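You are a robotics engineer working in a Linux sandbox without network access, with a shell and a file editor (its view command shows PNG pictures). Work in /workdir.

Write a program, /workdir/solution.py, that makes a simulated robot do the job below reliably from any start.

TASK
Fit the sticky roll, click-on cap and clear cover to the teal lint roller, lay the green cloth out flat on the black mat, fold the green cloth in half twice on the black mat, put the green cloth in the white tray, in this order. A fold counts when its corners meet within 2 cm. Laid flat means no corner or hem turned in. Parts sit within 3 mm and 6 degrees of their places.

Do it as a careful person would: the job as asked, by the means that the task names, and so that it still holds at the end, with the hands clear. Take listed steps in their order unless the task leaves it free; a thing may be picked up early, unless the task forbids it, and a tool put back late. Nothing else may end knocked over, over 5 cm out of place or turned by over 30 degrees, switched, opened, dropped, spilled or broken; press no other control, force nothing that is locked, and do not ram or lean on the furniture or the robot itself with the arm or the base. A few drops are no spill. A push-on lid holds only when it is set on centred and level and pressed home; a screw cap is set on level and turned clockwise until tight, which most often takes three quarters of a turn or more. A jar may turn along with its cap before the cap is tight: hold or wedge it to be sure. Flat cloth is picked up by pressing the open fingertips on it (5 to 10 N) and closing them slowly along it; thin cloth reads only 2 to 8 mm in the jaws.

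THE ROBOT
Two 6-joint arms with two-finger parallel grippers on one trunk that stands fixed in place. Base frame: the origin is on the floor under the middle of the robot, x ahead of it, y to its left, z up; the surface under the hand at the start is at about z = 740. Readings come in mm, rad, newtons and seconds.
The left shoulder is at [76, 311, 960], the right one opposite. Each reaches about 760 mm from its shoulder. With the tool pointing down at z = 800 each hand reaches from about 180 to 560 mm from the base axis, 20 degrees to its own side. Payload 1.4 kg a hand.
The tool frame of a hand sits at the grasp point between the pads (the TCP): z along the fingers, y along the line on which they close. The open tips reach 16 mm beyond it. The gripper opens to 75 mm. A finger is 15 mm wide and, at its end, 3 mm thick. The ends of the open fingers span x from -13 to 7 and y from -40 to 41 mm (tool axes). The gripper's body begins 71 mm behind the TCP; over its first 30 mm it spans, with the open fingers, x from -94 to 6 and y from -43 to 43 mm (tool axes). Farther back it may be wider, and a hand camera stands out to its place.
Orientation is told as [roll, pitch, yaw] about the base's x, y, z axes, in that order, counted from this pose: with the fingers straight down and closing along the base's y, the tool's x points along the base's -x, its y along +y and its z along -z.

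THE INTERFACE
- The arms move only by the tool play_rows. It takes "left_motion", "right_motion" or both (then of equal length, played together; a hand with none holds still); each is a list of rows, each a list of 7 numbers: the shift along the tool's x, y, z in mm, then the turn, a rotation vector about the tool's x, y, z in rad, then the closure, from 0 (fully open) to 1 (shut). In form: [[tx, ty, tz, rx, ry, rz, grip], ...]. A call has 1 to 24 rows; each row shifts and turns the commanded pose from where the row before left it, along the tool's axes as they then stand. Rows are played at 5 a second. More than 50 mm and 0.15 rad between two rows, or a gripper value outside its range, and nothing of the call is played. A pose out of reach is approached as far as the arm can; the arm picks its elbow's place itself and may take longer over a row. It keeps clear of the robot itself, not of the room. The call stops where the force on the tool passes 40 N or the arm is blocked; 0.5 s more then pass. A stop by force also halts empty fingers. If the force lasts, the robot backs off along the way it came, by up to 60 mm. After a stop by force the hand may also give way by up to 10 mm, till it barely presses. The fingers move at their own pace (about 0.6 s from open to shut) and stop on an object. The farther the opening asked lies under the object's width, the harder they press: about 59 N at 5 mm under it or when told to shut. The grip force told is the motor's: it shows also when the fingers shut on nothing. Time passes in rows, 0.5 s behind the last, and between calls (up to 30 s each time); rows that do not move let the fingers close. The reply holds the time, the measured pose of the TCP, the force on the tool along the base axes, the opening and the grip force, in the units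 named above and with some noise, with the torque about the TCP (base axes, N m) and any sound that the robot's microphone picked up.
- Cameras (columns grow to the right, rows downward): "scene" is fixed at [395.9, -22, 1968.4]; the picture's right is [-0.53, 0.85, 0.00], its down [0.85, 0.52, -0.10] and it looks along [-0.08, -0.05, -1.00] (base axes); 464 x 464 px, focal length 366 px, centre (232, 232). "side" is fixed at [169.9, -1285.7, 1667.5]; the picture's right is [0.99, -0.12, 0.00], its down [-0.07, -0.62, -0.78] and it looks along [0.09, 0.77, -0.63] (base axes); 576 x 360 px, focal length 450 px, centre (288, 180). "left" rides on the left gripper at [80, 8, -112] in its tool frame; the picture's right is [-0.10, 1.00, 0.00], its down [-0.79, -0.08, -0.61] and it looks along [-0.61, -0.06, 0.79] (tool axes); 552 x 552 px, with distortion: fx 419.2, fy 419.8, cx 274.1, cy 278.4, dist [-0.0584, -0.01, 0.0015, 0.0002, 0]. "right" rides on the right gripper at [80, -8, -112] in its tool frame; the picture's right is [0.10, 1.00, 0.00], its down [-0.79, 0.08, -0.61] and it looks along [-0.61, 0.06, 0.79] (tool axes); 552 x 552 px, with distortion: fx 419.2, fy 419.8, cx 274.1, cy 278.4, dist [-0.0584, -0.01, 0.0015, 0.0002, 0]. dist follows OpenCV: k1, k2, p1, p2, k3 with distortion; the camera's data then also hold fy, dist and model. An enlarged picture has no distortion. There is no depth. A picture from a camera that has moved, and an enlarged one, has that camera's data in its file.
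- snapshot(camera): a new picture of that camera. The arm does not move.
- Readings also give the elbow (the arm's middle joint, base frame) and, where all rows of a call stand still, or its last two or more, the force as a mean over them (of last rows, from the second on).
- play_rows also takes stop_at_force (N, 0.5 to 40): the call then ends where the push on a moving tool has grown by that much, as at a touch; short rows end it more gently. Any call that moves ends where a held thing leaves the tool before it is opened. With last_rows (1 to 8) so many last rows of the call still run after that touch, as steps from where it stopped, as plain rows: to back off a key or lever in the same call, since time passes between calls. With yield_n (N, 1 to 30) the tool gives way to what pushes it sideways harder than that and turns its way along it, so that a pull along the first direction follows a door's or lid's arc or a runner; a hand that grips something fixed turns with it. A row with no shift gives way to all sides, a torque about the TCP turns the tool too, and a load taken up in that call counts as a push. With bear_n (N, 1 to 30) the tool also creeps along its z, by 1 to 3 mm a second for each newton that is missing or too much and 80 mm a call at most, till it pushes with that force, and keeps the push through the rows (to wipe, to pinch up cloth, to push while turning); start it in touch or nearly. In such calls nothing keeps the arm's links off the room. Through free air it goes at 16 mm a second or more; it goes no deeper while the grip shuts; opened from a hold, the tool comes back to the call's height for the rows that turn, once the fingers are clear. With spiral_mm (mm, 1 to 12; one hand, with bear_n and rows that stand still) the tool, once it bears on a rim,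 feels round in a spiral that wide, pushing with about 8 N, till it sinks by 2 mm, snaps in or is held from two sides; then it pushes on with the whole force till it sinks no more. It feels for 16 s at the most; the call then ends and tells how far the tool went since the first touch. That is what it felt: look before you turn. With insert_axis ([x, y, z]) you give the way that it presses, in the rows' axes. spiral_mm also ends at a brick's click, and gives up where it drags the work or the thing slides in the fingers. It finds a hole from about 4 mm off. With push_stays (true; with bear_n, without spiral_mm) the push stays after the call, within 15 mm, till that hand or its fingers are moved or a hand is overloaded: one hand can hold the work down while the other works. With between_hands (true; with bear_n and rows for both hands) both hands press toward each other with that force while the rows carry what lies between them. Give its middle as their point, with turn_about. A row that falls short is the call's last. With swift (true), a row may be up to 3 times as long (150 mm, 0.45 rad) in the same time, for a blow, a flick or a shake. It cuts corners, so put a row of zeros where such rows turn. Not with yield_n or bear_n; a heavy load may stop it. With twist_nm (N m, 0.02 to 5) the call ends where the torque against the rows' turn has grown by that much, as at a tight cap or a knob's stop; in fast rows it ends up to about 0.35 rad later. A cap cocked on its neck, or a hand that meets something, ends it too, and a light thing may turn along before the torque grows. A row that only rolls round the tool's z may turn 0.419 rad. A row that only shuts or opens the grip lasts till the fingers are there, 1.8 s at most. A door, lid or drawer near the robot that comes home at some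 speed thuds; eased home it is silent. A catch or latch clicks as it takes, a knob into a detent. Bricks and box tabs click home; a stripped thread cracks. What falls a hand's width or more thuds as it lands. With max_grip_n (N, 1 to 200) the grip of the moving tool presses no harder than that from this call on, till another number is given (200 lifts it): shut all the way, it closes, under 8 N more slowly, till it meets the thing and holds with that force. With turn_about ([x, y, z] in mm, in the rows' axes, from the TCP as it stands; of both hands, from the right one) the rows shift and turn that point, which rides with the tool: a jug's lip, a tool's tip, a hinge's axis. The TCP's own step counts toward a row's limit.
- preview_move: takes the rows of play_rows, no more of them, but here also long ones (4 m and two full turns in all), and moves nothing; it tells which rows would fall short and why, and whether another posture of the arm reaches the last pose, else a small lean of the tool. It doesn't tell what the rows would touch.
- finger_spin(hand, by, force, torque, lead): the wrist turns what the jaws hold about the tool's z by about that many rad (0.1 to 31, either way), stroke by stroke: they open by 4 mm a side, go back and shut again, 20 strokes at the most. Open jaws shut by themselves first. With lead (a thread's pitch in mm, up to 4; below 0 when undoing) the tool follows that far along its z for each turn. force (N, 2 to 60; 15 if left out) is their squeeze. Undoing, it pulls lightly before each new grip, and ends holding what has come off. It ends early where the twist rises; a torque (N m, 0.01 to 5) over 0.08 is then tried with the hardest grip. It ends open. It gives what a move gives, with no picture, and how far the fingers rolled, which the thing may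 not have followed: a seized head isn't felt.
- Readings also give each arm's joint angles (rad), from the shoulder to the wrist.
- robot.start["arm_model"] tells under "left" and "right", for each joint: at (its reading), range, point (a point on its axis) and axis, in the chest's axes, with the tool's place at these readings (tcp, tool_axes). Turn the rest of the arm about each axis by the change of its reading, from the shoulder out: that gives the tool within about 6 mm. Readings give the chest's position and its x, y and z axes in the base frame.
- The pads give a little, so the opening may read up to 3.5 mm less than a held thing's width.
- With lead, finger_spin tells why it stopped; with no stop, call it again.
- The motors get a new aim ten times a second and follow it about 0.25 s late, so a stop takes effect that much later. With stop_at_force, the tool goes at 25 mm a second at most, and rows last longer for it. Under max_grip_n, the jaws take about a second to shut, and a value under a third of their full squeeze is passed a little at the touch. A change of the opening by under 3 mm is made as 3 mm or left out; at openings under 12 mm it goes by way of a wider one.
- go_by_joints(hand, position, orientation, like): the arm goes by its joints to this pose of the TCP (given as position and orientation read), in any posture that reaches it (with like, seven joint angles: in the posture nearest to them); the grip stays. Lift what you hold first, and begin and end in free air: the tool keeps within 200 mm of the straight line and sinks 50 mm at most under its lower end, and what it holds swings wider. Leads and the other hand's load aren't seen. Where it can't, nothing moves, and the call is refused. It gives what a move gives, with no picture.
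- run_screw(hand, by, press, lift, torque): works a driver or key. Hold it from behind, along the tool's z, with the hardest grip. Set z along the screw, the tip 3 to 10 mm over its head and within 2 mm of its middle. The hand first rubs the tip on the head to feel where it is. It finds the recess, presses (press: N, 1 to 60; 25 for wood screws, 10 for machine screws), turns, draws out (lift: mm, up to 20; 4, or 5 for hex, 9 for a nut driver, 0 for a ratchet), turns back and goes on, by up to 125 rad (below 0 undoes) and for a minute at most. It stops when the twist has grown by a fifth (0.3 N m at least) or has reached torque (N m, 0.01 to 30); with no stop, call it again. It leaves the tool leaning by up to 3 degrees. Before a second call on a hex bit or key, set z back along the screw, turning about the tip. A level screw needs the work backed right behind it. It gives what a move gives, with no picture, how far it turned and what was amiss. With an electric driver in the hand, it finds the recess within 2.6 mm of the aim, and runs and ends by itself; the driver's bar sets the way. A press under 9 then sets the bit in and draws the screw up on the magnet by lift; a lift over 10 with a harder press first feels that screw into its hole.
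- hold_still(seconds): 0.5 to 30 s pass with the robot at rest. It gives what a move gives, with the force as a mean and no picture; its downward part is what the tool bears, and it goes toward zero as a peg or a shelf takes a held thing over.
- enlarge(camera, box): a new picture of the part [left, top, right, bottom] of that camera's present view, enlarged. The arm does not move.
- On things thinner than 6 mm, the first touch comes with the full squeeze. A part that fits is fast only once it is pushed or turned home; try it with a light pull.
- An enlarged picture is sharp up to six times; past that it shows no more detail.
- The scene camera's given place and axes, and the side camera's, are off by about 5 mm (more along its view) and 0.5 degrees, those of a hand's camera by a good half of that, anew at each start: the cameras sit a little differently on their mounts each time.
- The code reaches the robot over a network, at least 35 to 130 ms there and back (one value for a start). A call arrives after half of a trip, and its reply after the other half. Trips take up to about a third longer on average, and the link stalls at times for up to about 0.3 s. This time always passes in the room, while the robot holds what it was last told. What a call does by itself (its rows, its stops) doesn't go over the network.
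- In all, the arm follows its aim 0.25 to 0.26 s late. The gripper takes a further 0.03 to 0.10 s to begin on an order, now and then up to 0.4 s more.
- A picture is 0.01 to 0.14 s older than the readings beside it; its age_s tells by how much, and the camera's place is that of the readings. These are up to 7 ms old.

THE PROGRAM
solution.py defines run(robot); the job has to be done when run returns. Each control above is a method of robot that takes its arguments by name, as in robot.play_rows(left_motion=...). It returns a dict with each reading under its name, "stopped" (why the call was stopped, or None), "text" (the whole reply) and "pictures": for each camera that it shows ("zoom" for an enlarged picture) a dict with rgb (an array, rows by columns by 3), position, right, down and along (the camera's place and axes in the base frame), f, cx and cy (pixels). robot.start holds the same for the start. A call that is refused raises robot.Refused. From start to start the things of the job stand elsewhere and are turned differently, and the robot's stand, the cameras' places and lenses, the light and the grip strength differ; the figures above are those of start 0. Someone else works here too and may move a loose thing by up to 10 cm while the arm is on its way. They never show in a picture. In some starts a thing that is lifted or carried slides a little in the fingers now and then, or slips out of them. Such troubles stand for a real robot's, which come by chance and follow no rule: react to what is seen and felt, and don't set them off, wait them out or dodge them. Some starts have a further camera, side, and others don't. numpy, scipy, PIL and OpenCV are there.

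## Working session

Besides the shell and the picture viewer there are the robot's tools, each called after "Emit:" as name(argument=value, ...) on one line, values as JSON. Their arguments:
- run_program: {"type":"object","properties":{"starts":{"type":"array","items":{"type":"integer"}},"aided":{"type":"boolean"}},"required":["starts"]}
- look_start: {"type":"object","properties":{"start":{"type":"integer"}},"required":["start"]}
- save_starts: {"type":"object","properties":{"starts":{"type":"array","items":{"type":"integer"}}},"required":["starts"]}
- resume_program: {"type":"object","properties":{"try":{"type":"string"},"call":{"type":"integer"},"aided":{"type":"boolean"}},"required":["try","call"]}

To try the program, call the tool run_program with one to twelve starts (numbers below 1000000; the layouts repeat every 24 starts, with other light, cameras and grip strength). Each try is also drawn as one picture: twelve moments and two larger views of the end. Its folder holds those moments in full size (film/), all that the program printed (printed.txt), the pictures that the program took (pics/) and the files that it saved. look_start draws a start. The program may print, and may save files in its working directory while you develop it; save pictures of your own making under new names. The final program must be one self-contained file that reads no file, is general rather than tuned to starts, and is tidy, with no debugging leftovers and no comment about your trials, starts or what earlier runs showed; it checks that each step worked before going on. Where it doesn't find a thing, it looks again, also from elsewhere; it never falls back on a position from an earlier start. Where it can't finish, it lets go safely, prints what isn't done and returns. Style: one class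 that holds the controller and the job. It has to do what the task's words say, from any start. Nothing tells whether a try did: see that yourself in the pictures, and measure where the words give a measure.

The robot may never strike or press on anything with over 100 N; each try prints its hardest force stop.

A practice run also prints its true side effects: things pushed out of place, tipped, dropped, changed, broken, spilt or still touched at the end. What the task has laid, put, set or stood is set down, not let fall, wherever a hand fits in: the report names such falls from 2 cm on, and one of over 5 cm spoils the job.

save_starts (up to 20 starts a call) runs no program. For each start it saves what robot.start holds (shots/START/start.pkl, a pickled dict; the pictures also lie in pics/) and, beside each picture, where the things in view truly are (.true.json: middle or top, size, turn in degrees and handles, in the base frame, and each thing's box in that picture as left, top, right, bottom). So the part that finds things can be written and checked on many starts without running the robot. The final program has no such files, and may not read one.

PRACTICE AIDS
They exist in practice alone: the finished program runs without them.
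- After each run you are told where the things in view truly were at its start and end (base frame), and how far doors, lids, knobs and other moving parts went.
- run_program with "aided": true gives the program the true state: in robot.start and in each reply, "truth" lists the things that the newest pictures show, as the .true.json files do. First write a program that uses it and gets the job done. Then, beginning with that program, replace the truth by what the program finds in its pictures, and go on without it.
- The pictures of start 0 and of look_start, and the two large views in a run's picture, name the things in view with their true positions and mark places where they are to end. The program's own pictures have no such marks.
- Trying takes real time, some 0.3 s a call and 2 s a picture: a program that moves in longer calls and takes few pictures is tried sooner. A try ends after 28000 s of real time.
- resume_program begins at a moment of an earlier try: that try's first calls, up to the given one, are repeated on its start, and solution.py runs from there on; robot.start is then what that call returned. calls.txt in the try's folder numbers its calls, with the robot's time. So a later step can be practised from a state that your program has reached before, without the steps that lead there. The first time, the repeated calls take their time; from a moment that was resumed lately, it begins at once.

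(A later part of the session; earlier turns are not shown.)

```bash
cd /workdir && cat src/c_ctrl.py
```

```text
class Job:
    """Drives the two arms, and does the job with them."""

    def __init__(self, robot):
        self.robot = robot
        self.reading = robot.start
        self.random = np.random.default_rng(0)
        self.lens = robot.start["pictures"]
        self.given_mount = {hand: np.linalg.inv(self.read_pose(hand)) @ camera_pose(self.lens[hand])
                            for hand in HANDS}
        self.joint_error = {hand: np.zeros(6) for hand in HANDS}
        self.base = {hand: np.eye(4) for hand in HANDS}
        self.camera_error = {camera: np.zeros(6) for camera in HANDS + ("scene",)}
        self.aim = {hand: self.read_joints(hand) for hand in HANDS}
        self.goal = dict(self.aim)
        self.heading = {hand: np.zeros(6) for hand in HANDS}
        self.grip = {hand: 0.0 for hand in HANDS}
        self.load = {hand: np.zeros((0, 4)) for hand in HANDS}
        self.cast = {camera: np.median(chroma(lens["rgb"]), axis=(0, 1)) for camera, lens in self.lens.items()}
        self.mat = None
        self.obstacles = {}
        self.places = {}
        self.fitted = []
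        self.held, self.hold = None, None
        self.tray = None
        self.eye = None  # from where the cloth was last seen
        self.tried = []  # where it was last held

    # ------------------------------------------------------------ readings

    def read_pose(self, hand):
        rotation = Rotation.from_euler("xyz", self.reading[hand + "_orientation"]).as_matrix()
        return make_pose(self.reading[hand + "_position"], rotation @ TOOL_DOWN)

    def read_joints(self, hand):
        return inverse(hand, self.read_pose(hand))

    def link_joints(self, hand, read):
        """Joint angles behind the gears, which sag and trail the motors' last movement."""
        return read + sag(hand, read) - MOTOR_PLAY * np.tanh((self.aim[hand] - read) / deg(0.1))

    def true_joints(self, hand):
        return self.link_joints(hand, self.read_joints(hand)) + self.joint_error[hand]

    def pose_at(self, hand, joints):
        return self.base[hand] @ forward(hand, joints)

    def joints_for(self, hand, poses):
        return inverse(hand, np.linalg.inv(self.base[hand]) @ poses)

    def pose(self, hand):
        return self.pose_at(hand, self.true_joints(hand))

    def goal_pose(self, hand):
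        return self.pose_at(hand, self.goal[hand])

    def width(self, hand):
        return self.reading[hand + "_gripper_width"]

    def force(self, hand):
        return np.array(self.reading.get(hand + "_mean force", self.reading[hand + "_force"]))

    # ------------------------------------------------------------ motion

    def play(self, aims, grips=None, **options):
        """Send the motors through the given joint aims. Returns why the robot stopped, or None."""
        paths = {hand: np.vstack([self.aim[hand], path]) for hand, path in aims.items()}
        sizes = [self.row_sizes(hand, path, 47.0, 0.14) for hand, path in paths.items()]
        cuts = np.ceil(np.max(sizes, axis=0) + 1e-6).astype(int)
        times = np.concatenate([[0.0]] + [i + np.arange(1, n + 1) / n for i, n in enumerate(cuts)])
        rows = {}
        for hand, path in paths.items():
            closure = np.append(self.grip[hand], np.broadcast_to((grips or {}).get(hand, self.grip[hand]), len(cuts)))
            paths[hand] = np.column_stack([np.interp(times, np.arange(len(path)), column)
                                           for column in np.column_stack([path, closure]).T])
            poses = forward(hand, paths[hand][:, :6])
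            steps = np.linalg.inv(poses[:-1]) @ poses[1:]
            rows[hand] = np.column_stack([steps[:, :3, 3], Rotation.from_matrix(steps[:, :3, :3]).as_rotvec(),
                                          paths[hand][1:, 6]])
        for chunk in np.array_split(np.arange(len(times) - 1), (len(times) + 22) // 24):
            motions = {hand + "_motion": rows[hand][chunk].tolist() for hand in rows}
            self.reading = self.robot.play_rows(**motions, **options)
            for hand, path in paths.items():
                self.aim[hand], self.grip[hand] = path[chunk[-1] + 1, :6], float(path[chunk[-1] + 1, 6])
            stopped = self.reading["stopped"] or ("out of reach" in self.reading["text"] and "out of reach")
            if stopped:
                for hand in paths:
                    self.take_up(hand)
                return stopped
        return None

    @staticmethod
    def row_sizes(hand, path, shift, rotation):
        """The size of each step of a joint path, in units of the given shift or rotation."""
        poses = forward(hand, path)
        steps = np.linalg.inv(poses[:-1]) @ poses[1:]
        return np.maximum(np.linalg.norm(steps[:, :3, 3], axis=1) / shift,
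                          Rotation.from_matrix(steps[:, :3, :3]).magnitude() / rotation)

    def take_up(self, hand):
        """Aim the motors where the arm stands, so that the aim is known again."""
        aim = self.read_joints(hand)
        try:
            self.reading = self.robot.go_by_joints(hand=hand, position=list(self.reading[hand + "_position"]),
                                                   orientation=list(self.reading[hand + "_orientation"]))
        except self.robot.Refused:
            pass
        self.aim[hand], self.heading[hand] = aim, np.zeros(6)
        self.goal[hand] = self.true_joints(hand)

    def motor_aims(self, hand, path, push=None):
        """Aims that take the soft joints through true angles, pushing with a force at the TCP."""
        aims = path - self.joint_error[hand] - sag(hand, path)
        for aim, step in zip(aims, np.diff(np.vstack([self.goal[hand], path]), axis=0)):
            self.heading[hand] = np.clip(self.heading[hand] + step / deg(0.15), -1, 1)
            aim += (FRICTION_LAG + MOTOR_PLAY) * self.heading[hand]
        self.goal[hand] = path[-1]
        if push is not None:
            aims += np.sum(jacobian(hand, path) * np.asarray(push)[..., None, :], axis=-1) / STIFFNESS
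        return aims

    def follow(self, paths, speed=220.0, ease=2, grips=None, **options):
        """Move along joint paths with equally many points, easing in and out over some rows."""
        paths = {hand: np.vstack([self.goal[hand], path]) for hand, path in paths.items()}
        sizes = [self.row_sizes(hand, path, 0.2 * speed, min(0.13, speed / 900)) for hand, path in paths.items()]
        way = np.append(0.0, np.cumsum(np.max(sizes, axis=0) + 1e-6))
        count = int(np.ceil(way[-1])) + ease
        pace = np.minimum(np.minimum(np.arange(1, count + 1) / ease, np.arange(count, 0, -1) / (ease + 1)), 1.0)
        stations = np.cumsum(pace) / pace.sum() * way[-1]
        aims = {}
        for hand, path in paths.items():
            aims[hand] = self.motor_aims(hand, np.column_stack([np.interp(stations, way, c) for c in path.T]))
        return self.play(aims, grips, **options)

    def line_path(self, hand, poses, start=None, count=12):
        """Joint angles along straight lines through the given poses."""
        corners = [self.goal_pose(hand) if start is None else start] + list(poses)
        fractions = np.linspace(0, 1, count + 1)[1:]
        return self.joints_for(hand, np.concatenate([blend(a, b, fractions) for a, b in zip(corners, corners[1:])]))

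    def glide(self, hand, *poses, speed=120.0, **options):
        """Move one hand along straight lines."""
        path = self.line_path(hand, poses)
        if self.joint_room(path).min() < -0.06:
            raise Trouble("a place is out of reach")
        return self.follow({hand: path}, speed, **options)

    def step(self, hand, pose):
        """Move one hand a short way, in a single row."""
        return self.play({hand: self.motor_aims(hand, self.joints_for(hand, pose[None]))})

    def push_down(self, hand, forces):
        """Push down where the hand stands, with one force after the other."""
        path = np.tile(self.goal[hand], (len(forces), 1))
        return self.play({hand: self.motor_aims(hand, path, -np.outer(forces, UP))})

    def settle(self, hand, pose, tolerance):
        """Make up for what friction leaves the hand short of a pose."""
        for _ in range(3):
            miss = pose[:3, 3] - self.pose(hand)[:3, 3]
            if not tolerance < np.linalg.norm(miss) < 8.0:
                return
            self.step(hand, shifted(self.goal_pose(hand), 0.8 * miss))

    def set_grip(self, hand, width, rows=3, **options):
        closures = np.linspace(self.grip[hand], 1.0 - width / OPENING, rows + 1)[1:]
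        return self.play({hand: [self.aim[hand]] * rows}, {hand: closures}, **options)

    # ------------------------------------------------------------ planning

    @staticmethod
    def joint_room(joints):
        return np.minimum(joints - JOINT_LOW, JOINT_HIGH - joints).min(axis=-1)

    def spheres(self, hand, joints, width=None, load=None):
        width = self.width(hand) if width is None else width
        load = self.load[hand] if load is None else load
        centres, radii = arm_spheres(hand, joints, np.vstack([hand_spheres(width), load]))
        return transform(self.base[hand], centres), radii

    def clearance(self, hand, joints, ignore=(), width=None, load=None):
        """The least distance of arm, gripper and load from the room, for each set of joint angles."""
        centres, radii = self.spheres(hand, joints, width, load)
        x, y, z = np.moveaxis(centres, -1, 0)
        gaps = [np.maximum(np.maximum(x - 165.0, z - 895.0), np.abs(y) - 440.0), np.hypot(x + 90.0, y) - 70.0]
        gaps.append(z - TABLE + 30.0 * (radii < 10.0) * ("table" in ignore))
        if self.mat is not None:
            beyond_mat = self.mat[0] + MAT_SIZE[0] / 2 + 25.0 + 0.6 * (z - TABLE) - x
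            gaps.append(np.maximum(0.85 * beyond_mat, np.abs(y - self.mat[1]) - MAT_SIZE[1] / 2 + 20.0))
            gaps += [self.mat[0] + TABLE_HIGH[0] + 40.0 - x, self.mat[1] + TABLE_HIGH[1] + 40.0 - y]
        for name, columns in self.obstacles.items():
            for column_x, column_y, radius, top in () if name in ignore else columns:
                aside, above = np.hypot(x - column_x, y - column_y) - radius, z - top
                gaps.append(np.where((aside > 0) & (above > 0), np.hypot(aside, above), np.maximum(aside, above)))
        least = (np.min(gaps, axis=0) - radii).min(axis=-1)
        if "arm" in ignore:
            return least
        return np.minimum(least, self.arms_apart(hand, joints, self.goal[OTHER[hand]], width, load))

    def arms_apart(self, hand, joints, other_joints, width=None, load=None):
        centres, radii = self.spheres(hand, joints, width, load)
        others, other_radii = self.spheres(OTHER[hand], other_joints, width)
        squares = (np.sum(centres ** 2, axis=-1)[..., None] + np.sum(others ** 2, axis=-1)[..., None, :]
                   - 2 * centres @ np.swapaxes(others, -1, -2))
        return np.min(np.sqrt(np.maximum(squares, 0)) - radii[:, None] - other_radii, axis=(-1, -2))

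    def route(self, hand, goal, margin, ignore):
        """A short joint path to the goal that keeps clear of everything."""
        def between(a, b):
            return np.linspace(a, b, int(np.abs((b - a) * [6, 6, 5, 3, 2, 2]).max() * 6) + 3)

        start = self.goal[hand]
        ends = self.clearance(hand, np.array([start, goal]), ignore)

        def clear(a, b):
            path = between(a, b)
            near = [gap - 3.0 + 60.0 * np.abs(path - end).max(axis=1) for gap, end in zip(ends, (start, goal))]
            return np.all(self.clearance(hand, path, ignore) >= np.minimum(margin, np.min(near, axis=0)))

        def length(corners):
            return np.linalg.norm(np.diff(corners, axis=0) * [3, 3, 2, 1, 1, 0.7], axis=1).sum()

        def lifted(joints):
            pose = forward(hand, joints)
            rises = inverse(hand, shifted(pose, np.outer([0, 50, 110, 180], UP)))
            drawn = joints + np.outer([0.2, 0.4, 0.6], [0, -1, 0, 0.4, 0, 0])
            jogs = joints + self.random.normal(size=(25, 6)) * [0.25, 0.35, 0.3, 0.4, 0.3, 0.5]
            stops = np.vstack([rises, drawn, jogs])
            return [joints] + [stop for stop in stops[1:] if self.joint_room(stop) > 0 and clear(joints, stop)]

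        if clear(start, goal):
            return between(start, goal)
        for _ in range(4):
            ways = sorted(([start, a, b, goal] for b in lifted(goal) for a in lifted(start)[:12]), key=length)
            for corners in ways[:150]:
                if clear(corners[1], corners[2]):
                    return np.vstack([between(a, b) for a, b in zip(corners, corners[1:])])
        raise Trouble("no clear way for the %s arm" % hand)

    def travel(self, hand, pose, margin=25.0, ignore=(), speed=220.0):
        """Take a hand to a pose through free air."""
        stopped = self.follow({hand: self.route(hand, self.joints_for(hand, pose), margin, ignore)}, speed)
        if stopped:
            raise Trouble("the %s arm was stopped on its way: %s" % (hand, stopped))

    def travel_together(self, poses, margin=25.0):
        """Take the hands to their poses: both at once where they stay apart, else one after the other."""
        if len(poses) == 2:
            paths = {hand: resampled(self.route(hand, self.joints_for(hand, pose), margin, ("arm",)), 50)
                     for hand, pose in poses.items()}
            apart = self.arms_apart("left", paths["left"], paths["right"])
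            if apart.min() > min(margin + 15.0, apart[0] - 2.0, apart[-1] - 2.0):
                if self.follow(paths):
                    raise Trouble("the arms were stopped on their way")
                return
        for hand, pose in poses.items():
            self.travel(hand, pose, margin)

    @staticmethod
    def park_pose(hand):
        yaw = SIDE[hand] * deg(80)
        return tool_pose(arm_base(hand) + turn(2, yaw) @ [270.0, 0.0, 75.0], yaw, deg(25))

    def park(self, *hands):
        """Take the arms out of the scene camera's view of the table."""
        self.travel_together({hand: self.park_pose(hand) for hand in hands or HANDS
                              if np.abs(self.goal[hand] - self.joints_for(hand, self.park_pose(hand))).max() > 0.1})

    # ------------------------------------------------------------ cameras

    def placed(self, view):
        """The view with its camera's true pose, as far as the errors of arm and mount are known."""
        camera = view["camera"]
        correction = small_pose(self.camera_error[camera])
        if camera == "scene":
            return dict(view, pose=view["given"] @ correction)
        tool = self.pose_at(camera, view["joints"] + self.joint_error[camera])
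        mount = self.given_mount[camera] @ correction
        return dict(view, tool=tool, mount=mount, pose=tool @ mount)

    def plain_view(self, camera):
        """The geometry of a camera's whole picture, without taking one."""
        lens = self.lens[camera]
        view = dict(camera=camera, rgb=lens["rgb"], f=lens["f"], centre=np.array([lens["cx"], lens["cy"]]),
                    given=camera_pose(lens), cast=self.cast[camera])
        if camera in HANDS:
            view["joints"] = self.link_joints(camera, self.read_joints(camera))
        return self.placed(view)

    def look(self, camera, points=None):
        """A new picture without distortion, enlarged to the given points if there are any."""
        view = self.plain_view(camera)
        size = view["rgb"].shape[0]
        corner, side = np.zeros(2), size
        if points is not None:
            pixels = np.clip(project(view, points), 0, size)
            side = np.clip(np.ptp(pixels, axis=0).max(), size / 6, size)
            corner = np.clip((pixels.min(axis=0) + pixels.max(axis=0) - side) / 2, 0, size - side)
        box = [int(value) for value in np.append(corner, corner + side)]
        picture = self.robot.enlarge(camera=camera, box=box)["pictures"]["zoom"]
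        view.update(rgb=picture["rgb"], f=picture["f"], centre=np.array([picture["cx"], picture["cy"]]))
        if camera in HANDS:
            read = inverse(camera, camera_pose(picture) @ np.linalg.inv(self.given_mount[camera]))
            view["joints"] = self.link_joints(camera, read)
        view = self.placed(view)
        view["mask"] = self.covered(view)
        return view

    def covered(self, view):
        """The pixels in which the robot may hide the table."""
        mask = np.zeros(view["rgb"].shape[:2], np.uint8)
        for hand in HANDS:
            if hand == view["camera"]:
                mask |= gripper_mask(view, self.width(hand))
                continue
            centres, radii = self.spheres(hand, self.true_joints(hand), load=np.zeros((0, 4)))
            depths = (centres - view["pose"][:3, 3]) @ view["pose"][:3, 2]
            for pixel, radius, depth in zip(project(view, centres), radii, depths):
                if depth > 60.0:
                    cv2.circle(mask, tuple(pixel.astype(int).tolist()), int(view["f"] * (radius + 8) / depth), 1, -1)
        return mask

    # ------------------------------------------------------------ calibration

    def find_mat(self, view):
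        """Place and turn (x, y, yaw) of the large dark rectangle on the table, or None."""
        low, step = np.array([150.0, -750.0]), 3.0
        grey = cv2.GaussianBlur(plan_image(view, low, (950, 750), TABLE, step).max(axis=2), (5, 5), 0)
        best = None
        for level in np.percentile(grey[grey > 0], np.arange(10, 55, 5)):
            dark = cv2.morphologyEx(((grey > 0) & (grey < level)).astype(np.uint8), cv2.MORPH_OPEN, np.ones((9, 9)))
            for patch in blobs(dark, 0.6 * MAT_SIZE.prod() / step ** 2):
                corners = cv2.boxPoints(cv2.minAreaRect(np.argwhere(patch).astype(np.float32))) * step + low
                sides = sorted(np.diff(corners[:3], axis=0), key=np.linalg.norm)
                misfit = np.abs(np.linalg.norm(sides, axis=1) - MAT_SIZE).sum()
                if misfit < 60.0 and (best is None or misfit < best[0]):
                    best = misfit, np.append(corners.mean(axis=0), np.arctan(sides[0][1] / (sides[0][0] + 1e-9)))
        return None if best is None else best[1]

    def calibration_poses(self, hand, count):
        """Widely differing postures in which the hand's camera sees a corner of the mat."""
        view = self.plain_view(hand)
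        mask, outline = gripper_mask(view, OPENING), mat_outline(self.mat)[0]
        tries = 2500
        targets = outline[40 * self.random.integers(4, size=tries)] + self.random.normal(size=(tries, 3)) * [50, 50, 0]
        turned = tool_pose(np.zeros(3), *deg(self.random.uniform([-110, -25, -22], [110, 45, 22], (tries, 3))).T)
        cameras = turned @ view["mount"]
        sight = unit(cameras[:, :3, 2] - 0.2 * cameras[:, :3, 1])
        poses = shifted(turned, targets - sight * self.random.uniform(200, 480, (tries, 1)) - cameras[:, :3, 3])
        joints = inverse(hand, poses)
        outside = np.linalg.norm(poses[:, :2, 3] - arm_base(hand)[:2], axis=1) > 170.0
        joints = joints[(self.joint_room(joints) > 0.12) & (sight[:, 2] < -0.45) & outside]
        joints = joints[self.clearance(hand, joints) > 55.0]
        seen = [in_sight(mask, project(view, outline, pose @ view["mount"]), 30).reshape(4, -1).sum(axis=1)
                for pose in forward(hand, joints)]
        joints = joints[np.sort(seen, axis=1)[:, -2] >= 7]
        chosen, scale = [joints[0]], [1.5, 1.5, 1.5, 1.0, 1.5, 0.6]
        while len(chosen) < count:
            apart = np.linalg.norm((joints[:, None] - np.array(chosen)) * scale, axis=-1).min(axis=1)
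            chosen.append(joints[apart.argmax()])
        tour = [self.goal[hand]]
        while chosen:
            tour.append(chosen.pop(int(np.linalg.norm(np.array(chosen) - tour[-1], axis=1).argmin())))
        return forward(hand, np.array(tour[1:]))

    def fit_calibration(self, views):
        """Fit the errors of arms and cameras, and the mat's place, to the edges of mat and fingers.

        Returns for each view the share of its edge points that fit.
        """
        arm_spread = np.concatenate([deg([0.8, 0.4, 0.4, 3, 3, 4]), [8, 3, 3], deg([0.3, 0.4, 0.01]),
                                     [2.5, 2.5, 2.5], deg([0.3, 0.3, 0.3])])
        arm_usual = np.zeros(18)
        arm_usual[[8, 10]] = -2.5, deg(-0.9)
        spread = np.concatenate([arm_spread, arm_spread, [4, 4, 8], deg([0.4, 0.4, 0.4]), [30, 30, 0.05]])
        usual = np.concatenate([arm_usual, arm_usual, np.zeros(6), self.mat])
        own = [[i for i, view in enumerate(views) if view["camera"] == hand] for hand in HANDS]
        greys = [brightness(view) for view in views]
        finger_greys = [np.mean([greys[i] for i in indices], axis=0) for indices in own]
        greys = [np.where(view["mask"] > 0, np.nan, grey) for view, grey in zip(views, greys)]
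        fingers = finger_outline(OPENING)

        def adopt(scaled):
            values = usual + scaled * spread
            for hand, errors in zip(HANDS, values[:36].reshape(2, 3, 6)):
                self.joint_error[hand], self.camera_error[hand] = errors[0], errors[2]
                self.base[hand] = base_error(hand, errors[1])
            self.camera_error["scene"], self.mat = values[36:42], values[42:]
            placed, outline = [self.placed(view) for view in views], mat_outline(self.mat)
            mounted = [dict(placed[indices[0]], pose=placed[indices[0]]["mount"]) for indices in own]
            return [(view, outline) for view in placed] + [(view, fingers) for view in mounted]

        def misfits(scaled):
            return [np.sum((project(view, outline[0][found]) - places[found]) * normals[found], axis=1)
                    for (view, outline), (places, normals, found) in zip(adopt(scaled), edges)]

        scaled = np.zeros(len(spread))
        for reach, noise in ((70, 12.0), (30, 5.0), (12, 2.0), (6, 1.5)):
            edges = []
            for index, ((view, outline), grey) in enumerate(zip(adopt(scaled), greys + finger_greys)):
                pixels, normals = outward_normals(view, *outline)
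                limits = (reach, 0.25) if index < len(views) else (min(reach, 14), 0.15, 0.8)
                places, found = rising_edges(grey, pixels, normals, *limits)
                edges.append((places, normals, found))
            scaled = robust_fit(lambda x: np.concatenate(misfits(x)) / noise, scaled)
        shares = [np.mean(np.abs(misfit) < 2.5) if len(misfit) > 8 else 0.0 for misfit in misfits(scaled)]
        self.goal = {hand: self.true_joints(hand) for hand in HANDS}
        return shares

    def calibrate(self):
        """Learn where hands and cameras truly are, from pictures of the mat's edges."""
        views = [self.look("scene", mat_outline(self.mat)[0] * [1.05, 1.05, 1])]
        for _ in range(3):
            for hand in HANDS:
                for pose in self.calibration_poses(hand, 12):
                    self.travel(hand, pose, margin=45.0)
                    views.append(self.look(hand))
                self.park(hand)
            if np.median(self.fit_calibration(views)) > 0.75:
                return views
        raise Trouble("the cameras could not be calibrated")
```

```bash
cd /workdir && cat src/e_cloth.py
```

```text
    # ------------------------------------------------------------ seeing cloth and tray

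    def table_views(self):
        """Pictures of the table: first from the scene camera, then from the hands at several places."""
        self.park()
        yield self.look("scene")
        for hand in HANDS:
            for x, y in ((420.0, 80.0), (420.0, 330.0), (350.0, 560.0)):
                if self.watch(hand, on_table([x, SIDE[hand] * y])):
                    yield self.look(hand)
            self.park(hand)

    def see_cloth(self):
        """The outline of the cloth, seen with the arms out of the way."""
        low, high = self.mat[:2] + TABLE_LOW, self.mat[:2] + TABLE_HIGH
        for view in self.table_views():
            outline = cloth_outline(view, low, high)
            if outline is not None:
                view = self.look(view["camera"], on_table(np.vstack([outline + shift for shift in 30.0 * SQUARE])))
                self.note_cloth(view)
                self.eye, closer = view["pose"][:3, 3], cloth_outline(view, low, high)
                return outline if closer is None else closer
        raise Trouble("the cloth is not to be seen")

    def see_tray(self):
        """Find the tray within the right arm's reach, and keep clear of its rim."""
        for view in self.table_views():
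            tray = find_tray(view, np.array([170.0, -900.0]), (760.0, 100.0), 4.0)
            if tray is not None:
                view = self.look(view["camera"], around(tray, 150.0, 0.0, TRAY_RIM))
                closer = find_tray(view, tray[:2] - 130.0, tray[:2] + 130.0, 2.0)
                self.tray = tray if closer is None else closer
                rim = resampled(np.vstack([SQUARE, SQUARE[0]]), 49) * TRAY_SIDE / 2 @ turn(2, self.tray[2])[:2, :2].T
                self.obstacles["tray"] = [(*point, 3.0, TABLE + TRAY_RIM) for point in self.tray[:2] + rim]
                return
        raise Trouble("the tray is not to be seen")

    def farthest_cloth(self, hand, near, way):
        """The point of the cloth that lies farthest along a way, as a hand's camera sees it near a place."""
        outline = cloth_outline(self.look(hand), near - 110.0, near + 110.0, 1.0)
        return None if outline is None else outline[np.argmax(outline @ way)]

    # ------------------------------------------------------------ handling the cloth

    def least_tilt(self, hand, tip, yaws, wanted):
        """For each yaw the tilt nearest to a wanted one at which the fingertips get to a point."""
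        tilts = deg(np.arange(-12, 46, 4))
        joints = self.joints_for(hand, tip_pose(tip, tool_pose(np.zeros(3), yaws[:, None], tilts)[..., :3, :3]))
        return tilts[(np.minimum(self.joint_room(joints), 0.1) - 0.01 * np.abs(tilts - wanted)).argmax(axis=1)]

    def carry_paths(self, hand, tips, yaws, tilts):
        """Joint angles that take the fingertips through points, leaning outward where the reach needs it."""
        out = bearing(hand, tips)
        upright = turn(2, -out) @ tool_pose(np.zeros(3), yaws, tilts)[..., :3, :3]

        def joints(leans):
            return self.joints_for(hand, tip_pose(tips, turn(2, out) @ turn(1, -leans) @ upright))

        leans = deg(np.arange(0, 76, 5))
        needed = leans[np.minimum(self.joint_room(joints(leans[:, None, None])), 0.07).argmax(axis=0)]
        needed[:, 1:-1] = ndimage.uniform_filter1d(ndimage.maximum_filter1d(needed, 3), 3)[:, 1:-1]
        return joints(needed)

    def carry_options(self, hand, way, turns, opening):
        """Ways to pinch at the first station of a way and to carry along it, as (cost, joint path), best first.

        A station holds the place of the fingertips and how far the hand has got with its turn, from 0 to 1.
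        `turns` lists the yaws at both ends that may be used, each pair with its cost.
        """
        way = resampled(way, FINE * (len(way) - 1) + 1)
        tips, progress = way[:, :3], way[:, 3]
        first, last, costs = np.tile(turns, (2, 1)).T
        wanted = np.repeat(deg([4, 24]), len(turns))[:, None]
        low, high = self.least_tilt(hand, tips[0], first, wanted), self.least_tilt(hand, tips[-1], last, wanted)
        paths = self.carry_paths(hand, tips, first[:, None] + np.outer(last - first, progress),
                                 low[:, None] + np.outer(high - low, progress))
        level = np.abs(self.pose_at(hand, paths[:, 0])[:, 2, 1]) < 0.02
        smooth = np.abs(np.diff(paths, axis=1)).max(axis=(1, 2)) < 0.8
        usable = level & smooth & (self.joint_room(paths).min(axis=1) > 0.02)
        costs = costs + 0.4 * (np.abs(low) + np.abs(high)) + 3.0 * np.maximum(0.0, low - deg(24))
        paths, costs = paths[usable], costs[usable]
        gaps = self.clearance(hand, paths, ("table", "cloth", "arm"), opening).min(axis=1)
        costs = costs + np.maximum(0.0, 25.0 - gaps) / 30.0
        return [(costs[i], paths[i]) for i in np.argsort(costs) if gaps[i] > 8.0]

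    def plan_carry(self, ways, turns, opening=PINCH):
        """The cost and the joint paths of the best way to carry with one hand or both, or None."""
        options = [self.carry_options(hand, ways[hand], turns[hand], opening)[:10] for hand in ways]
        for pair in sorted(itertools.product(*options), key=lambda pair: sum(cost for cost, _ in pair)):
            paths = {hand: path for hand, (_, path) in zip(ways, pair)}
            if len(paths) == 1 or self.arms_apart("left", paths["left"][::2], paths["right"][::2], opening).min() > 22.0:
                return sum(cost for cost, _ in pair), paths
        return None

    @staticmethod
    def edge_turns(hand, before, after, flip):
        """Yaws for holding an edge that turns from `before` to `after` (0 is along y), and their costs.

        The fingers best close across the edge, and must do so if the cloth is flipped over about it.
        """
        across = -SIDE[hand] * np.pi / 2
        slants = SIDE[hand] * deg(np.array([0, 15, 30, 45, -15, -30] + ([] if flip else [60, 75, 90, 105, 120])))
        endings = [(-1.0, 1.5), (-0.5, 2.2)] if flip else [(1.0, 0.5)]
        return np.vstack([np.column_stack([before + across + slants, after + across + share * slants, cost * np.abs(slants)])
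                          for share, cost in endings])

    def held_point(self, hand, path, inward):
        """The point of the cloth that a pinch brings to the fingertips: that under the inner finger."""
        pose = self.pose_at(hand, path[0])
        return fingertips(pose)[:2] + PINCH / 2 * pose[:2, 1] * np.sign(pose[:2, 1] @ inward)

    def nudged(self, hand, path, shifts):
        """A joint path shifted over the table, as far as the arm reaches."""
        moved = self.joints_for(hand, shifted(self.pose_at(hand, path), np.insert(shifts, 2, 0.0, axis=-1)))
        return np.where(self.joint_room(moved)[:, None] > -0.05, moved, path)

    def set_grips(self, hands, widths, **options):
        self.play({hand: [self.aim[hand]] * len(widths) for hand in hands},
                  {hand: 1.0 - np.asarray(widths) / OPENING for hand in hands}, **options)

    def touch_down(self, poses, force):
        """Bring the fingertips down at these poses, and press with them."""
        self.travel_together({hand: shifted(pose, 45.0 * UP) for hand, pose in poses.items()}, 20.0)
        if self.follow({hand: self.line_path(hand, [shifted(pose, 12.0 * UP)]) for hand, pose in poses.items()}, 100.0):
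            raise Trouble("a hand met something on its way to the cloth")
        misses = {hand: (pose - self.pose(hand))[:3, 3] * [1, 1, 0] for hand, pose in poses.items()}
        self.follow({hand: self.line_path(hand, [shifted(pose, 0.7 * misses[hand])]) for hand, pose in poses.items()}, 60.0)
        pushes = -force * np.outer([0.5, 1.0], UP)
        self.play({hand: self.motor_aims(hand, np.tile(self.goal[hand], (2, 1)), pushes) for hand in poses})

    def pinch(self, paths, opening=PINCH, slope=(0.0, 0.0)):
        """Press the open fingertips on the cloth where the paths begin, and close them slowly.

        The fingertips go down by `slope` in x and y, so that one reaches the table beside a pile of layers.
        """
        lean = Rotation.from_rotvec(np.cross(UP, np.append(slope, 0.0))).as_matrix()
        poses = {hand: self.pose_at(hand, path[0]) for hand, path in paths.items()}
        self.set_grips(paths, [opening], max_grip_n=200)
        self.touch_down({hand: tip_pose(fingertips(pose), lean @ pose[:3, :3]) for hand, pose in poses.items()}, 7.0)
        self.set_grips(paths, [0.0], max_grip_n=50)
        if not all(self.holds_cloth(hand) for hand in paths):
            raise Trouble("the fingers missed the cloth")

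    def holds_cloth(self, hand):
        return self.grip[hand] > 0.99 and self.width(hand) > 1.0

    def carry(self, paths, first, last, speed):
        """Carry the cloth from one station of the paths to another."""
        stopped = self.follow({hand: path[FINE * first + 1:FINE * last + 1] for hand, path in paths.items()}, speed, 4)
        if stopped or not all(self.holds_cloth(hand) for hand in paths):
            raise Trouble("the cloth could not be carried: %s" % (stopped or "it slipped out of the fingers"))

    def release(self, hands, opening=PINCH):
        """Open the fingers slowly and lift them off the cloth."""
        self.set_grips(hands, [15.0, opening])
        paths = {hand: self.line_path(hand, [shifted(self.goal_pose(hand), 55.0 * UP)]) for hand in hands}
        self.follow({hand: np.clip(path, JOINT_LOW, JOINT_HIGH) for hand, path in paths.items()}, 100.0)

    def put_cloth_down(self):
        """After trouble, lay down what is still held of the cloth, and open both hands."""
        shut = sorted((hand for hand in HANDS if self.grip[hand] > 0.99), key=self.holds_cloth)
        for hand in shut:
            if hand == shut[-1] and self.holds_cloth(hand) and self.pose(hand)[2, 3] > TABLE + 60.0:
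                self.park(OTHER[hand])
                place = np.array([self.mat[0] - 60.0, self.mat[1] + 40.0, TABLE + 30.0])
                self.travel(hand, tool_pose(place, bearing(hand, place), deg(30)), ignore=("cloth",), speed=150.0)
            self.release([hand])

    # ------------------------------------------------------------ spreading the cloth

    def plan_drag(self, hand, point, middle):
        """A way to lift the cloth by one point, and to draw it out across the mat."""
        x, y = max(self.mat[0] - 70.0, 400.0), max(self.mat[1] - 170.0, -250.0)
        places = [[*point, 2], [*point, 30], [*middle, 160], [*middle, 410],
                  [x, y, 410], [x, y + 110, 330], [x, y + 400, 25], [x, y + 420, 5]]
        way = np.column_stack([places + TABLE * UP, [0, 0, 0.2, 0.5, 1, 1, 1, 1]])
        slants = deg(np.arange(-90, 91, 15))
        turns = np.column_stack([bearing(hand, point) + slants, bearing(hand, places[-1]) + slants, np.abs(slants)])
        return self.plan_carry({hand: way}, {hand: turns})

    def draw_out(self, outline, anywhere):
        """Lift the cloth by an outlying corner, or by any point well inside it, and draw it out across the mat."""
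        middle, tips = outline.mean(axis=0), sharp_points(outline, deg(30))
        merits = np.linalg.norm(outline[tips] - middle, axis=1) * (1.0 + 0.3 * squareness(outline)[tips])
        merits *= self.random.uniform(0.9, 1.0, len(tips)) * [self.novelty(outline[tip]) for tip in tips]
        corners = [inside(outline, tip, 18.0) for tip in tips[np.argsort(-merits)]]
        inner = [(middle + outline[index]) / 2 for index in self.random.integers(len(outline), size=12)]
        for point in inner + corners if anywhere else corners + inner:
            plans = [plan for plan in (self.plan_drag(hand, point, middle) for hand in HANDS) if plan]
            if plans:
                paths = min(plans, key=lambda plan: plan[0])[1]
                self.tried = [point]
                self.pinch(paths)
                self.carry(paths, 0, 4, 220.0)
                self.carry(paths, 4, 7, 180.0)
                self.tried = [fingertips(self.pose(hand))[:2] for hand in paths]
                return self.release(paths)
        raise Trouble("the cloth is out of reach")

    def novelty(self, point):
        """Less than 1 for a point at which the cloth was held last."""
        return 0.7 if any(np.linalg.norm(point - tried) < 60.0 for tried in self.tried) else 1.0

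    def plan_lay(self, left, right, flip):
        """A way to hang the cloth from two points of an edge, and to lay it out on the mat toward the robot."""
        swing = wrapped(np.pi / 2 - direction(left - right))
        if abs(swing) > deg(125):
            return None
        x, y = max(self.mat[0] - MAT_SIZE[0] / 2 + 24.0, 260.0), np.clip(0.0, self.mat[1] - 72.0, self.mat[1] + 72.0)
        middle = (left + right) / 2
        way = np.array([[*middle, 2, 0], [*middle, 30, 0], [*(middle + [480.0, y]) / 2, 335, 0.6]]
                       + [[x + ahead, y, height, 1] for ahead, height in LAYING]) + [0, 0, TABLE, 0]
        angles = np.pi / 2 + swing * (way[:, 3] - 1.0)
        halves = np.linalg.norm(left - right) / 2 * np.column_stack([np.cos(angles), np.sin(angles), np.zeros((len(way), 2))])
        plan = self.plan_carry({hand: way + SIDE[hand] * halves for hand in HANDS},
                               {hand: self.edge_turns(hand, -swing, 0.0, flip) for hand in HANDS})
        return plan and (plan[0] + 0.3 * abs(swing), plan[1])

    def lay_out(self, outline):
        """Hang the cloth from the likeliest stretch of its hem and lay it out; returns whether there is one."""
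        grips = [(merit * self.random.uniform(0.85, 1.0) * np.sqrt(self.novelty(first) * self.novelty(second)), first, second)
                 for merit, first, second in edge_grips(outline) if merit > 0.2]
        choices = []
        for merit, first, second in sorted(grips, key=lambda grip: -grip[0])[:14]:
            plans = [self.plan_lay(first, second, False), self.plan_lay(second, first, True)]
            choices += [(merit * np.exp(-0.1 * plan[0]), plan[1], first, second) for plan in plans if plan]
        if not choices:
            return False
        _, paths, *self.tried = max(choices, key=lambda choice: choice[0])
        inward = (self.tried[1] - self.tried[0])[::-1] * [-1, 1]
        tips = {hand: fingertips(self.pose_at(hand, path))[:, :2] for hand, path in paths.items()}
        for hand in HANDS:
            toward = unit(tips[OTHER[hand]] - tips[hand])
            gathered = (self.held_point(hand, paths[hand], inward) - tips[hand][0]) @ toward[0]
            paths[hand][1:] = self.nudged(hand, paths[hand][1:], gathered * toward[1:])
        self.pinch(paths)
        self.carry(paths, 0, 3, 190.0)
        self.carry(paths, 3, 9, 70.0)
        self.carry(paths, 9, 11, 150.0)
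        self.tried = [fingertips(self.pose(hand))[:2] for hand in paths]
        self.release(paths)
        return True

    def on_mat(self, points):
        return np.all(np.abs((points - self.mat[:2]) @ turn(2, self.mat[2])[:2, :2]) < MAT_SIZE / 2)

    def spread(self):
        """Lay the cloth out flat on the mat, where it can be folded. Returns its corners."""
        for attempt in range(18):
            try:
                outline = self.see_cloth()
                corners, stray = quadrangle(outline, self.eye)
                flat = stray < 9.5 and np.abs(side_lengths(corners) - CLOTH_SIDE).max() < 10.0
                if flat and self.on_mat(corners) and self.plan_first_fold(corners):
                    return corners
                share = area(outline) / CLOTH_SIDE ** 2
                tangled = (stray < 15.0 and share < 0.6) or (attempt % 7 == 6 and not flat)
                if tangled or share < 0.45 or not self.lay_out(outline):
                    self.draw_out(outline, tangled)
            except Trouble as trouble:
                print("Trouble:", trouble)
                self.put_cloth_down()
        raise Trouble("the cloth could not be laid flat")

    # ------------------------------------------------------------ folding the cloth

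    def plan_first_fold(self, corners):
        """Joint paths that bring the far corners of the flat cloth onto the near ones, or None."""
        ahead, leftward = cloth_axes(corners)
        ways = {hand: fold_arc(corners[far] - INSET * (ahead + SIDE[hand] * leftward),
                               corners[near] + (INSET + PINCH / 2) * ahead - INSET * SIDE[hand] * leftward, 1.0, 10.0)
                for hand, near, far in (("left", 0, 3), ("right", 1, 2))}
        yaw = direction(ahead)
        plan = self.plan_carry(ways, {hand: self.edge_turns(hand, yaw, yaw, True) for hand in HANDS})
        return plan and plan[1]

    def land(self, paths, targets):
        """Carry the cloth down the last stretch of a fold, so that the fingertips end at these places."""
        shares = np.clip((np.arange(5 * FINE + 1) - 4 * FINE) / (FINE / 2), 0.0, 1.0)
        shifts = {hand: targets[hand] - fingertips(self.pose_at(hand, path[-1]))[:2] for hand, path in paths.items()}
        self.carry({hand: self.nudged(hand, path, np.outer(shares, shifts[hand])) for hand, path in paths.items()}, 4, 5, 100.0)
        for hand in paths:
            self.settle(hand, shifted(self.pose(hand), np.append(targets[hand] - fingertips(self.pose(hand))[:2], 0.0)), 2.0)
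        self.release(paths)

    def first_fold(self, corners):
        """Fold the far half of the cloth onto the near one with both hands. Returns the new corners."""
        paths, (ahead, leftward) = self.plan_first_fold(corners), cloth_axes(corners)
        held = {hand: np.array([ahead, leftward]) @ (self.held_point(hand, paths[hand], -ahead) - corners[far])
                for hand, far in zip(HANDS, (3, 2))}
        self.pinch(paths)
        self.carry(paths, 0, 4, 120.0)
        lower = [self.farthest_cloth(hand, corner, SIDE[hand] * leftward - ahead) for hand, corner in zip(HANDS, corners)]
        if any(corner is None for corner in lower) or abs(np.linalg.norm(lower[0] - lower[1]) - CLOTH_SIDE) > 20.0:
            raise Trouble("the lower half of the cloth does not lie flat")
        leftward = unit(lower[0] - lower[1])
        ahead = leftward[::-1] * [1, -1]
        self.land(paths, {hand: corner + held[hand] @ [-ahead, leftward] for hand, corner in zip(HANDS, lower)})
        corners, stray = quadrangle(self.see_cloth(), self.eye, (3.0, 5.0, 12.0, 5.0))
        lengths = side_lengths(corners)
        if stray > 12.0 or lengths[0] > CLOTH_SIDE + 10.0 or np.abs(lengths[1::2] - 152.0).max() > 9.0:
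            raise Trouble("the corners do not meet after the first fold")
        return corners

    def second_fold(self, corners):
        """Fold the left half of the cloth onto the right one. Returns the new corners."""
        ahead, leftward = cloth_axes(corners)
        start, end = (corners[near] + 0.45 * (corners[far] - corners[near]) for near, far in ((0, 3), (1, 2)))
        way, yaw = fold_arc(start - INSET * leftward, end + SPRING * leftward, 1.1, 16.0), direction(ahead)
        plan = self.plan_carry({"right": way}, {"right": np.array([[yaw, yaw, 0.0]])})
        if plan is None:
            raise Trouble("the folded cloth is out of reach")
        self.pinch(plan[1], slope=0.1 * leftward)
        self.carry(plan[1], 0, 4, 120.0)
        edge = self.farthest_cloth("right", end, -leftward)
        if edge is None:
            raise Trouble("the lower half of the cloth is not to be seen")
        self.land(plan[1], {"right": end + (SPRING + (edge - end) @ leftward) * leftward})
        corners, stray = quadrangle(self.see_cloth(), self.eye, (4.0, 5.0, 16.0, 16.0))
        if stray > 12.0 or np.abs(side_lengths(corners) - 154.0).max() > 12.0:
            raise Trouble("the corners do not meet after the second fold")
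        return corners

    def stow(self, corners):
        """Take the folded cloth where its four corners lie, and lay it into the tray.

        Both fingertips stand on the mat beside the corners, so that they sweep up every layer.
        """
        self.see_tray()
        depth, inward = 29.0, unit(np.sum(cloth_axes(corners), axis=0))
        diagonal = np.linalg.norm(corners[3] - corners[1])
        start, hanging, yaw = corners[1] + depth * inward, diagonal - depth, self.tray[2] + np.pi / 4
        back = np.array([np.cos(yaw), np.sin(yaw)])
        end = self.tray[:2] - (diagonal / 2 - depth + 8.0) * back
        way = np.array([[*start, 2, 0], [*start, 25, 0], [*(start + 0.5 * hanging * inward), 0.6 * hanging, 0],
                        [*(start + 0.7 * hanging * inward), hanging + 50, 0], [*(end + 0.95 * hanging * back), hanging + 50, 1],
                        [*(end + 0.9 * hanging * back), hanging + 5, 1], [*(end + 0.6 * hanging * back), 0.75 * hanging, 1],
                        [*(end + 15.0 * back), 40, 1], [*end, TRAY_FLOOR + 10.0, 1]]) + [0, 0, TABLE, 0]
        plan = self.plan_carry({"right": way}, {"right": np.array([[direction(inward), yaw, 0.0]])})
        if plan is None:
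            raise Trouble("the tray is out of reach")
        self.pinch(plan[1], OPENING)
        self.carry(plan[1], 0, 4, 150.0)
        self.carry(plan[1], 4, 8, 120.0)
        self.release(plan[1], 60.0)
        outline = self.see_cloth()
        corners, stray = quadrangle(outline, self.eye, (10.0, 10.0, 18.0, 18.0))
        if stray > 20.0 or np.abs(side_lengths(corners) - 152.0).max() > 22.0:
            raise Trouble("the cloth has come unfolded")
        if np.abs((corners - self.tray[:2]) @ turn(2, self.tray[2])[:2, :2]).max() > TRAY_SIDE / 2:
            raise Trouble("the cloth is not all in the tray")

    def tidy_cloth(self):
        """Spread the cloth, fold it twice and stow it; begin anew if a step goes wrong."""
        for _ in range(6):
            corners = self.spread()
            try:
                return self.stow(self.second_fold(self.first_fold(corners)))
            except Trouble as trouble:
                print("Trouble:", trouble)
                self.put_cloth_down()
        raise Trouble("the cloth could not be folded and stowed")
```

```bash
cd /workdir && cat src/b_parts.py
```

```text
# ---------------------------------------------------------------- round parts

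# Profiles from foot to top as (radius, height, whether the ring there shows as an edge).
PROFILES = {
    "roller": np.array([(0, 0, 0), (34, 0, 0), (34, 6, 1), (14, 14, 0), (11, 30, 0), (13, 62, 0), (27.5, 66, 0),
                        (27.5, 73, 1), (26.5, 74, 0), (17, 74, 0), (17, 171, 1), (14, 174, 1), (8, 174, 0),
                        (8, 182.3, 1), (6.8, 183.5, 0), (0, 183.5, 0)]),
    "roll": np.array([(0, 0, 0), (24, 0, 1), (24, 100, 1), (18, 100, 1), (0, 100, 0)], float),
    "cap": np.array([(0, 0, 0), (21, 0, 1), (21, 11.5, 0), (19.5, 13, 0), (0, 13, 0)]),
    "cover": np.array([(0, 0, 0), (27.5, 0, 1), (27.5, 5.5, 1), (27.5, 118.4, 1), (25.9, 120, 1), (0, 120, 0)])}
# Where each part is held: its width and the height there, and the point of the tool that goes to its axis.
GRIPS = {"roller": (34.0, 150.0, (-3, 0, 0)), "roll": (48.0, 70.0, (-3, 0, 0)),
         "cap": (42.0, 8.0, (-1, 0, 12)), "cover": (55.0, 88.0, (-3, 0, 0))}
SEATS = {"roll": 74.0, "cap": 175.0, "cover": 74.0}  # height of each part's foot on the roller


def part_height(name):
    return PROFILES[name][-1, 1]


def part_radius(name):
    return PROFILES[name][:, 0].max()


def standing(place, height=0.0, yaw=0.0):
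    """The pose of an upright part whose foot is so high over a place."""
    return make_pose(place + height * UP, turn(2, yaw))


def on_table(points):
    return np.insert(np.asarray(points, float)[..., :2], 2, TABLE, axis=-1)


def around(place, radius, low, high):
    """The corners of an upright box about a place, between two heights over the table."""
    return np.array([[place[0] + x, place[1] + y, TABLE + z]
                     for x in (-radius, radius) for y in (-radius, radius) for z in (low, high)])


def part_spheres(name):
    """Small spheres (x, y, z, radius) that line a part's surface."""
    radii, heights, _ = PROFILES[name].T
    levels = np.linspace(6.5, heights[-1] - 6.5, int(heights[-1] / 25) + 1)
    angles = np.linspace(0, 2 * np.pi, 8, endpoint=False)
    return np.array([[radius * np.cos(angle), radius * np.sin(angle), z, 6.5]
                     for z, radius in zip(levels, np.interp(levels, heights, radii) - 5.0) for angle in angles])


def nominal_holds(name):
    """Ways to hold an upright part, as poses of the tool in the part's frame."""
    _, height, pad = GRIPS[name]
    poses = tool_pose([0.0, 0.0, height], 0.0, deg(np.arange(10, 71, 5)))
    return shifted(poses, -poses[:, :3, :3] @ pad)


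def body_outline(profile, eye):
    """Points and tangents of the edges of a round body that face an eye, in the body's frame."""
    radii, heights, shows = profile.T
    widening, rise = np.diff(radii), np.diff(heights)
    distance, facing = np.hypot(eye[0], eye[1]), np.arctan2(eye[1], eye[0])
    points, tangents = [], []
    for i in range(1, len(profile) - 1):
        angles = np.linspace(-np.pi, np.pi, int(2.5 * radii[i]), endpoint=False)
        below, above = (rise[k] * (distance * np.cos(angles) - radii[i]) > widening[k] * (eye[2] - heights[i])
                        for k in (i - 1, i))
        angles = angles[(below != above) | (below & (shows[i] > 0))] + facing
        flat = np.column_stack([np.cos(angles), np.sin(angles), 0 * angles])
        points.append(radii[i] * flat + heights[i] * UP)
        tangents.append(np.cross(UP, flat))
        if rise[i] > 5.0 and widening[i] == 0 and distance > radii[i]:
            levels = np.arange(heights[i] + 1.5, heights[i + 1], 2.5)
            for angle in facing + np.arccos(radii[i] / distance) * np.array([-1, 1]):
                points.append(radii[i] * np.array([np.cos(angle), np.sin(angle), 0]) + np.outer(levels, UP))
                tangents.append(np.tile(UP, (len(levels), 1)))
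    return np.vstack(points), np.vstack(tangents)


def hidden(points, eye, name, pose):
    """Which points a part hides from an eye."""
    lengths = np.arange(3.0, 220.0, 3.0)[:, None, None]
    probes = transform(np.linalg.inv(pose), points + lengths * unit(eye - points))
    radii = np.interp(probes[..., 2], PROFILES[name][:, 1], PROFILES[name][:, 0], left=0, right=0)
    return np.any(np.hypot(probes[..., 0], probes[..., 1]) < radii - 0.3, axis=0)


def seen_outline(view, group, pose, blockers=()):
    """The visible edges of parts stacked as [(name, height)], in the frame of the group."""
    eye = transform(np.linalg.inv(pose), [view["pose"][:3, 3]])[0]
    solids = [(name, make_pose(height * UP, np.eye(3))) for name, height in group]
    outlines = [body_outline(PROFILES[name], eye - height * UP) for name, height in group]
    points = np.vstack([outline[0] + height * UP for outline, (_, height) in zip(outlines, group)])
    tangents = np.vstack([outline[1] for outline in outlines])
    seen = in_sight(view["mask"], project(view, transform(pose, points)), 8)
    for name, place in solids + [(name, np.linalg.inv(pose) @ place) for name, place in blockers]:
        if name != "cover":
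            seen &= ~hidden(points, eye, name, place)
    return points[seen], tangents[seen]


def edge_normals(view, pose, points, tangents):
    return outward_normals(view, transform(pose, points), tangents @ pose[:3, :3].T, np.zeros(3))


def lookup(image, pixels):
    pixels = (pixels - 0.5).astype(np.float32)
    return cv2.remap(image, pixels[..., 0], pixels[..., 1], cv2.INTER_LINEAR, borderMode=cv2.BORDER_REPLICATE)


def edge_field(image, blur):
    """For each pixel how clearly an edge runs through it, as cosine and sine of twice its direction."""
    smooth = np.log(cv2.GaussianBlur(image.astype(np.float32), (0, 0), 1.3) + 12.0)
    down, across = np.gradient(smooth, axis=(0, 1))
    strength = np.sum(across ** 2 + down ** 2, axis=2, keepdims=True) + 0.012 ** 2
    field = np.dstack([np.sum(across ** 2 - down ** 2, axis=2), np.sum(2 * across * down, axis=2)]) / strength
    return cv2.GaussianBlur(field, (0, 0), blur)


def best_match(view, outline, pose, candidates, blur):
    """Of several poses near a given one, that whose outline follows the picture's edges best."""
    points, tangents = (part[::max(1, len(part) // 120)] for part in outline)
    x, y = edge_normals(view, pose, points, tangents)[1].T
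    field = lookup(edge_field(view["rgb"], blur), project(view, transform(candidates, points)))
    return candidates[np.sum(field * np.column_stack([x * x - y * y, 2 * x * y]), axis=(1, 2)).argmax()]


def nearest_edges(image, pixels, normals, reach):
    """The clear change of colour that is nearest to each pixel along its normal, and whether there is one."""
    steps = np.arange(-reach - 1.5, reach + 1.75, 0.5)
    sideways = normals[:, None, ::-1] * [1, -1]
    profile = np.mean([lookup(image, pixels[:, None] + steps[:, None] * normals[:, None] + offset * sideways)
                       for offset in (-2, 0, 2)], axis=0)
    slope = np.linalg.norm(profile[:, 4:] - profile[:, :-4], axis=2) / (profile.mean(axis=(1, 2))[:, None] + 20.0)
    before, top, after = slope[:, :-2], slope[:, 1:-1], slope[:, 2:]
    worth = np.where((top >= before) & (top > after), top / (top + 0.15) * np.exp(-(steps[3:-3] / reach) ** 2), 0.0)
    at = np.arange(len(pixels)), worth.argmax(axis=1)
    fine = (before[at] - after[at]) / (2 * np.minimum(before[at] - 2 * top[at] + after[at], -1e-9))
    return pixels + (steps[3:-3][at[1]] + 0.5 * fine)[:, None] * normals, (worth[at] > 0) & (top[at] > 0.03)


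def fit_body(view, group, pose, spread, search=(), pivot=0.0, blockers=()):
    """The pose of stacked parts that fits the picture's edges, and the share of their outline that is found.

    `spread` tells how far the given pose may be off in each shift and turn about a point of the axis,
    and how far the body may be squeezed along its y; `search` lists (index into these, values) to try first.
    """
    lift = make_pose(pivot * UP, np.eye(3))
    outline = seen_outline(view, group, pose, blockers)
    if len(outline[0]) < 25:
        return pose, 0.0
    scale = view["f"] / np.linalg.norm(transform(pose, outline[0]).mean(axis=0) - view["pose"][:3, 3])
    if search:
        grids = np.meshgrid(*[values for _, values in search])
        changes = np.zeros((grids[0].size, 6))
        changes[:, [index for index, _ in search]] = np.column_stack([grid.ravel() for grid in grids])
        candidates = pose @ lift @ small_pose(changes) @ np.linalg.inv(lift)
        pose = best_match(view, outline, pose, candidates, max(1.0, 0.5 * scale))
    image, start, scaled = cv2.GaussianBlur(view["rgb"].astype(np.float32), (0, 0), 0.8), pose @ lift, np.zeros(7)

    def moved(values):
        squeeze = np.diag(1.0 + values[6] * spread[6] * np.array([1, -1, 0, 0]))
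        return start @ small_pose((values * spread)[:6]) @ squeeze @ np.linalg.inv(lift)

    def misfits(values):
        return np.sum((project(view, transform(moved(values), points)) - places) * normals, axis=1) * found

    for reach in (2.0, 1.2, 0.8):
        points, tangents = seen_outline(view, group, moved(scaled), blockers)
        if len(points) < 25:
            return pose, 0.0
        pixels, normals = edge_normals(view, moved(scaled), points, tangents)
        places, found = nearest_edges(image, pixels, normals, max(3, round(reach * scale)))
        noise, weight = max(1.0, 0.6 * reach * scale), np.sqrt(min(1.0, 60 / len(points)))
        scaled = robust_fit(lambda values: weight * misfits(values) / noise, scaled, rounds=2, soft=0.6 * weight)
    return moved(np.append(scaled[:6], 0.0)), np.mean(found & (np.abs(misfits(scaled)) < max(0.8, 0.4 * scale)))




# ---------------------------------------------------------------- finding things

# Colours as the logarithms of red and of blue over green, with how far each may be off.
TINTS = {"roller": (-0.75, 0.03, 0.35), "roll": (0.2, -0.2, 0.22), "cap": (0.64, -0.74, 0.3),
         "cover": (-0.05, 0.01, 0.05), "cloth": (-0.5, -0.65, 0.4)}
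LANDMARKS = {"roller": (34.0, 6.0), "roll": (24.0, 100.0), "cap": (21.0, 12.0), "cover": (27.5, 119.0)}  # rings


def chroma(image):
    logs = np.log(cv2.GaussianBlur(image.astype(np.float32), (0, 0), 1.0) + 6.0)
    return logs[..., [0, 2]] - logs[..., 1:2]


def tinted(image, cast, name):
    """Which pixels have the colour of a thing."""
    return np.linalg.norm(chroma(image) - cast - TINTS[name][:2], axis=2) < TINTS[name][2]


def spot_standing(view, name, low, high, count=4):
    """The likeliest places of an upright part: rings of its size and colour."""
    (radius, height), step = LANDMARKS[name], 1.5
    plan = plan_image(view, low, high, TABLE + height, step)
    rows, columns = np.mgrid[-26:27, -26:27] * step
    distance, twice = np.hypot(rows, columns), 2 * np.arctan2(rows, columns)
    ring, disc = np.exp(-((distance - radius) / step) ** 2), 1.0 * (distance < radius)
    field = edge_field(plan, 0.8)
    score = sum(cv2.filter2D(field[..., i], -1, ring * wave(twice) / ring.sum()) for i, wave in enumerate((np.cos, np.sin)))
    colour = cv2.filter2D(tinted(plan, view["cast"], name).astype(np.float32), -1, disc / disc.sum())
    score = np.maximum(score, 0) * np.minimum(colour, 0.4)
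    peaks = np.argwhere((score == ndimage.maximum_filter(score, 15)) & (score > 0.04))
    return on_table(low + step * peaks[np.argsort(-score[tuple(peaks.T)])])[:count]
```

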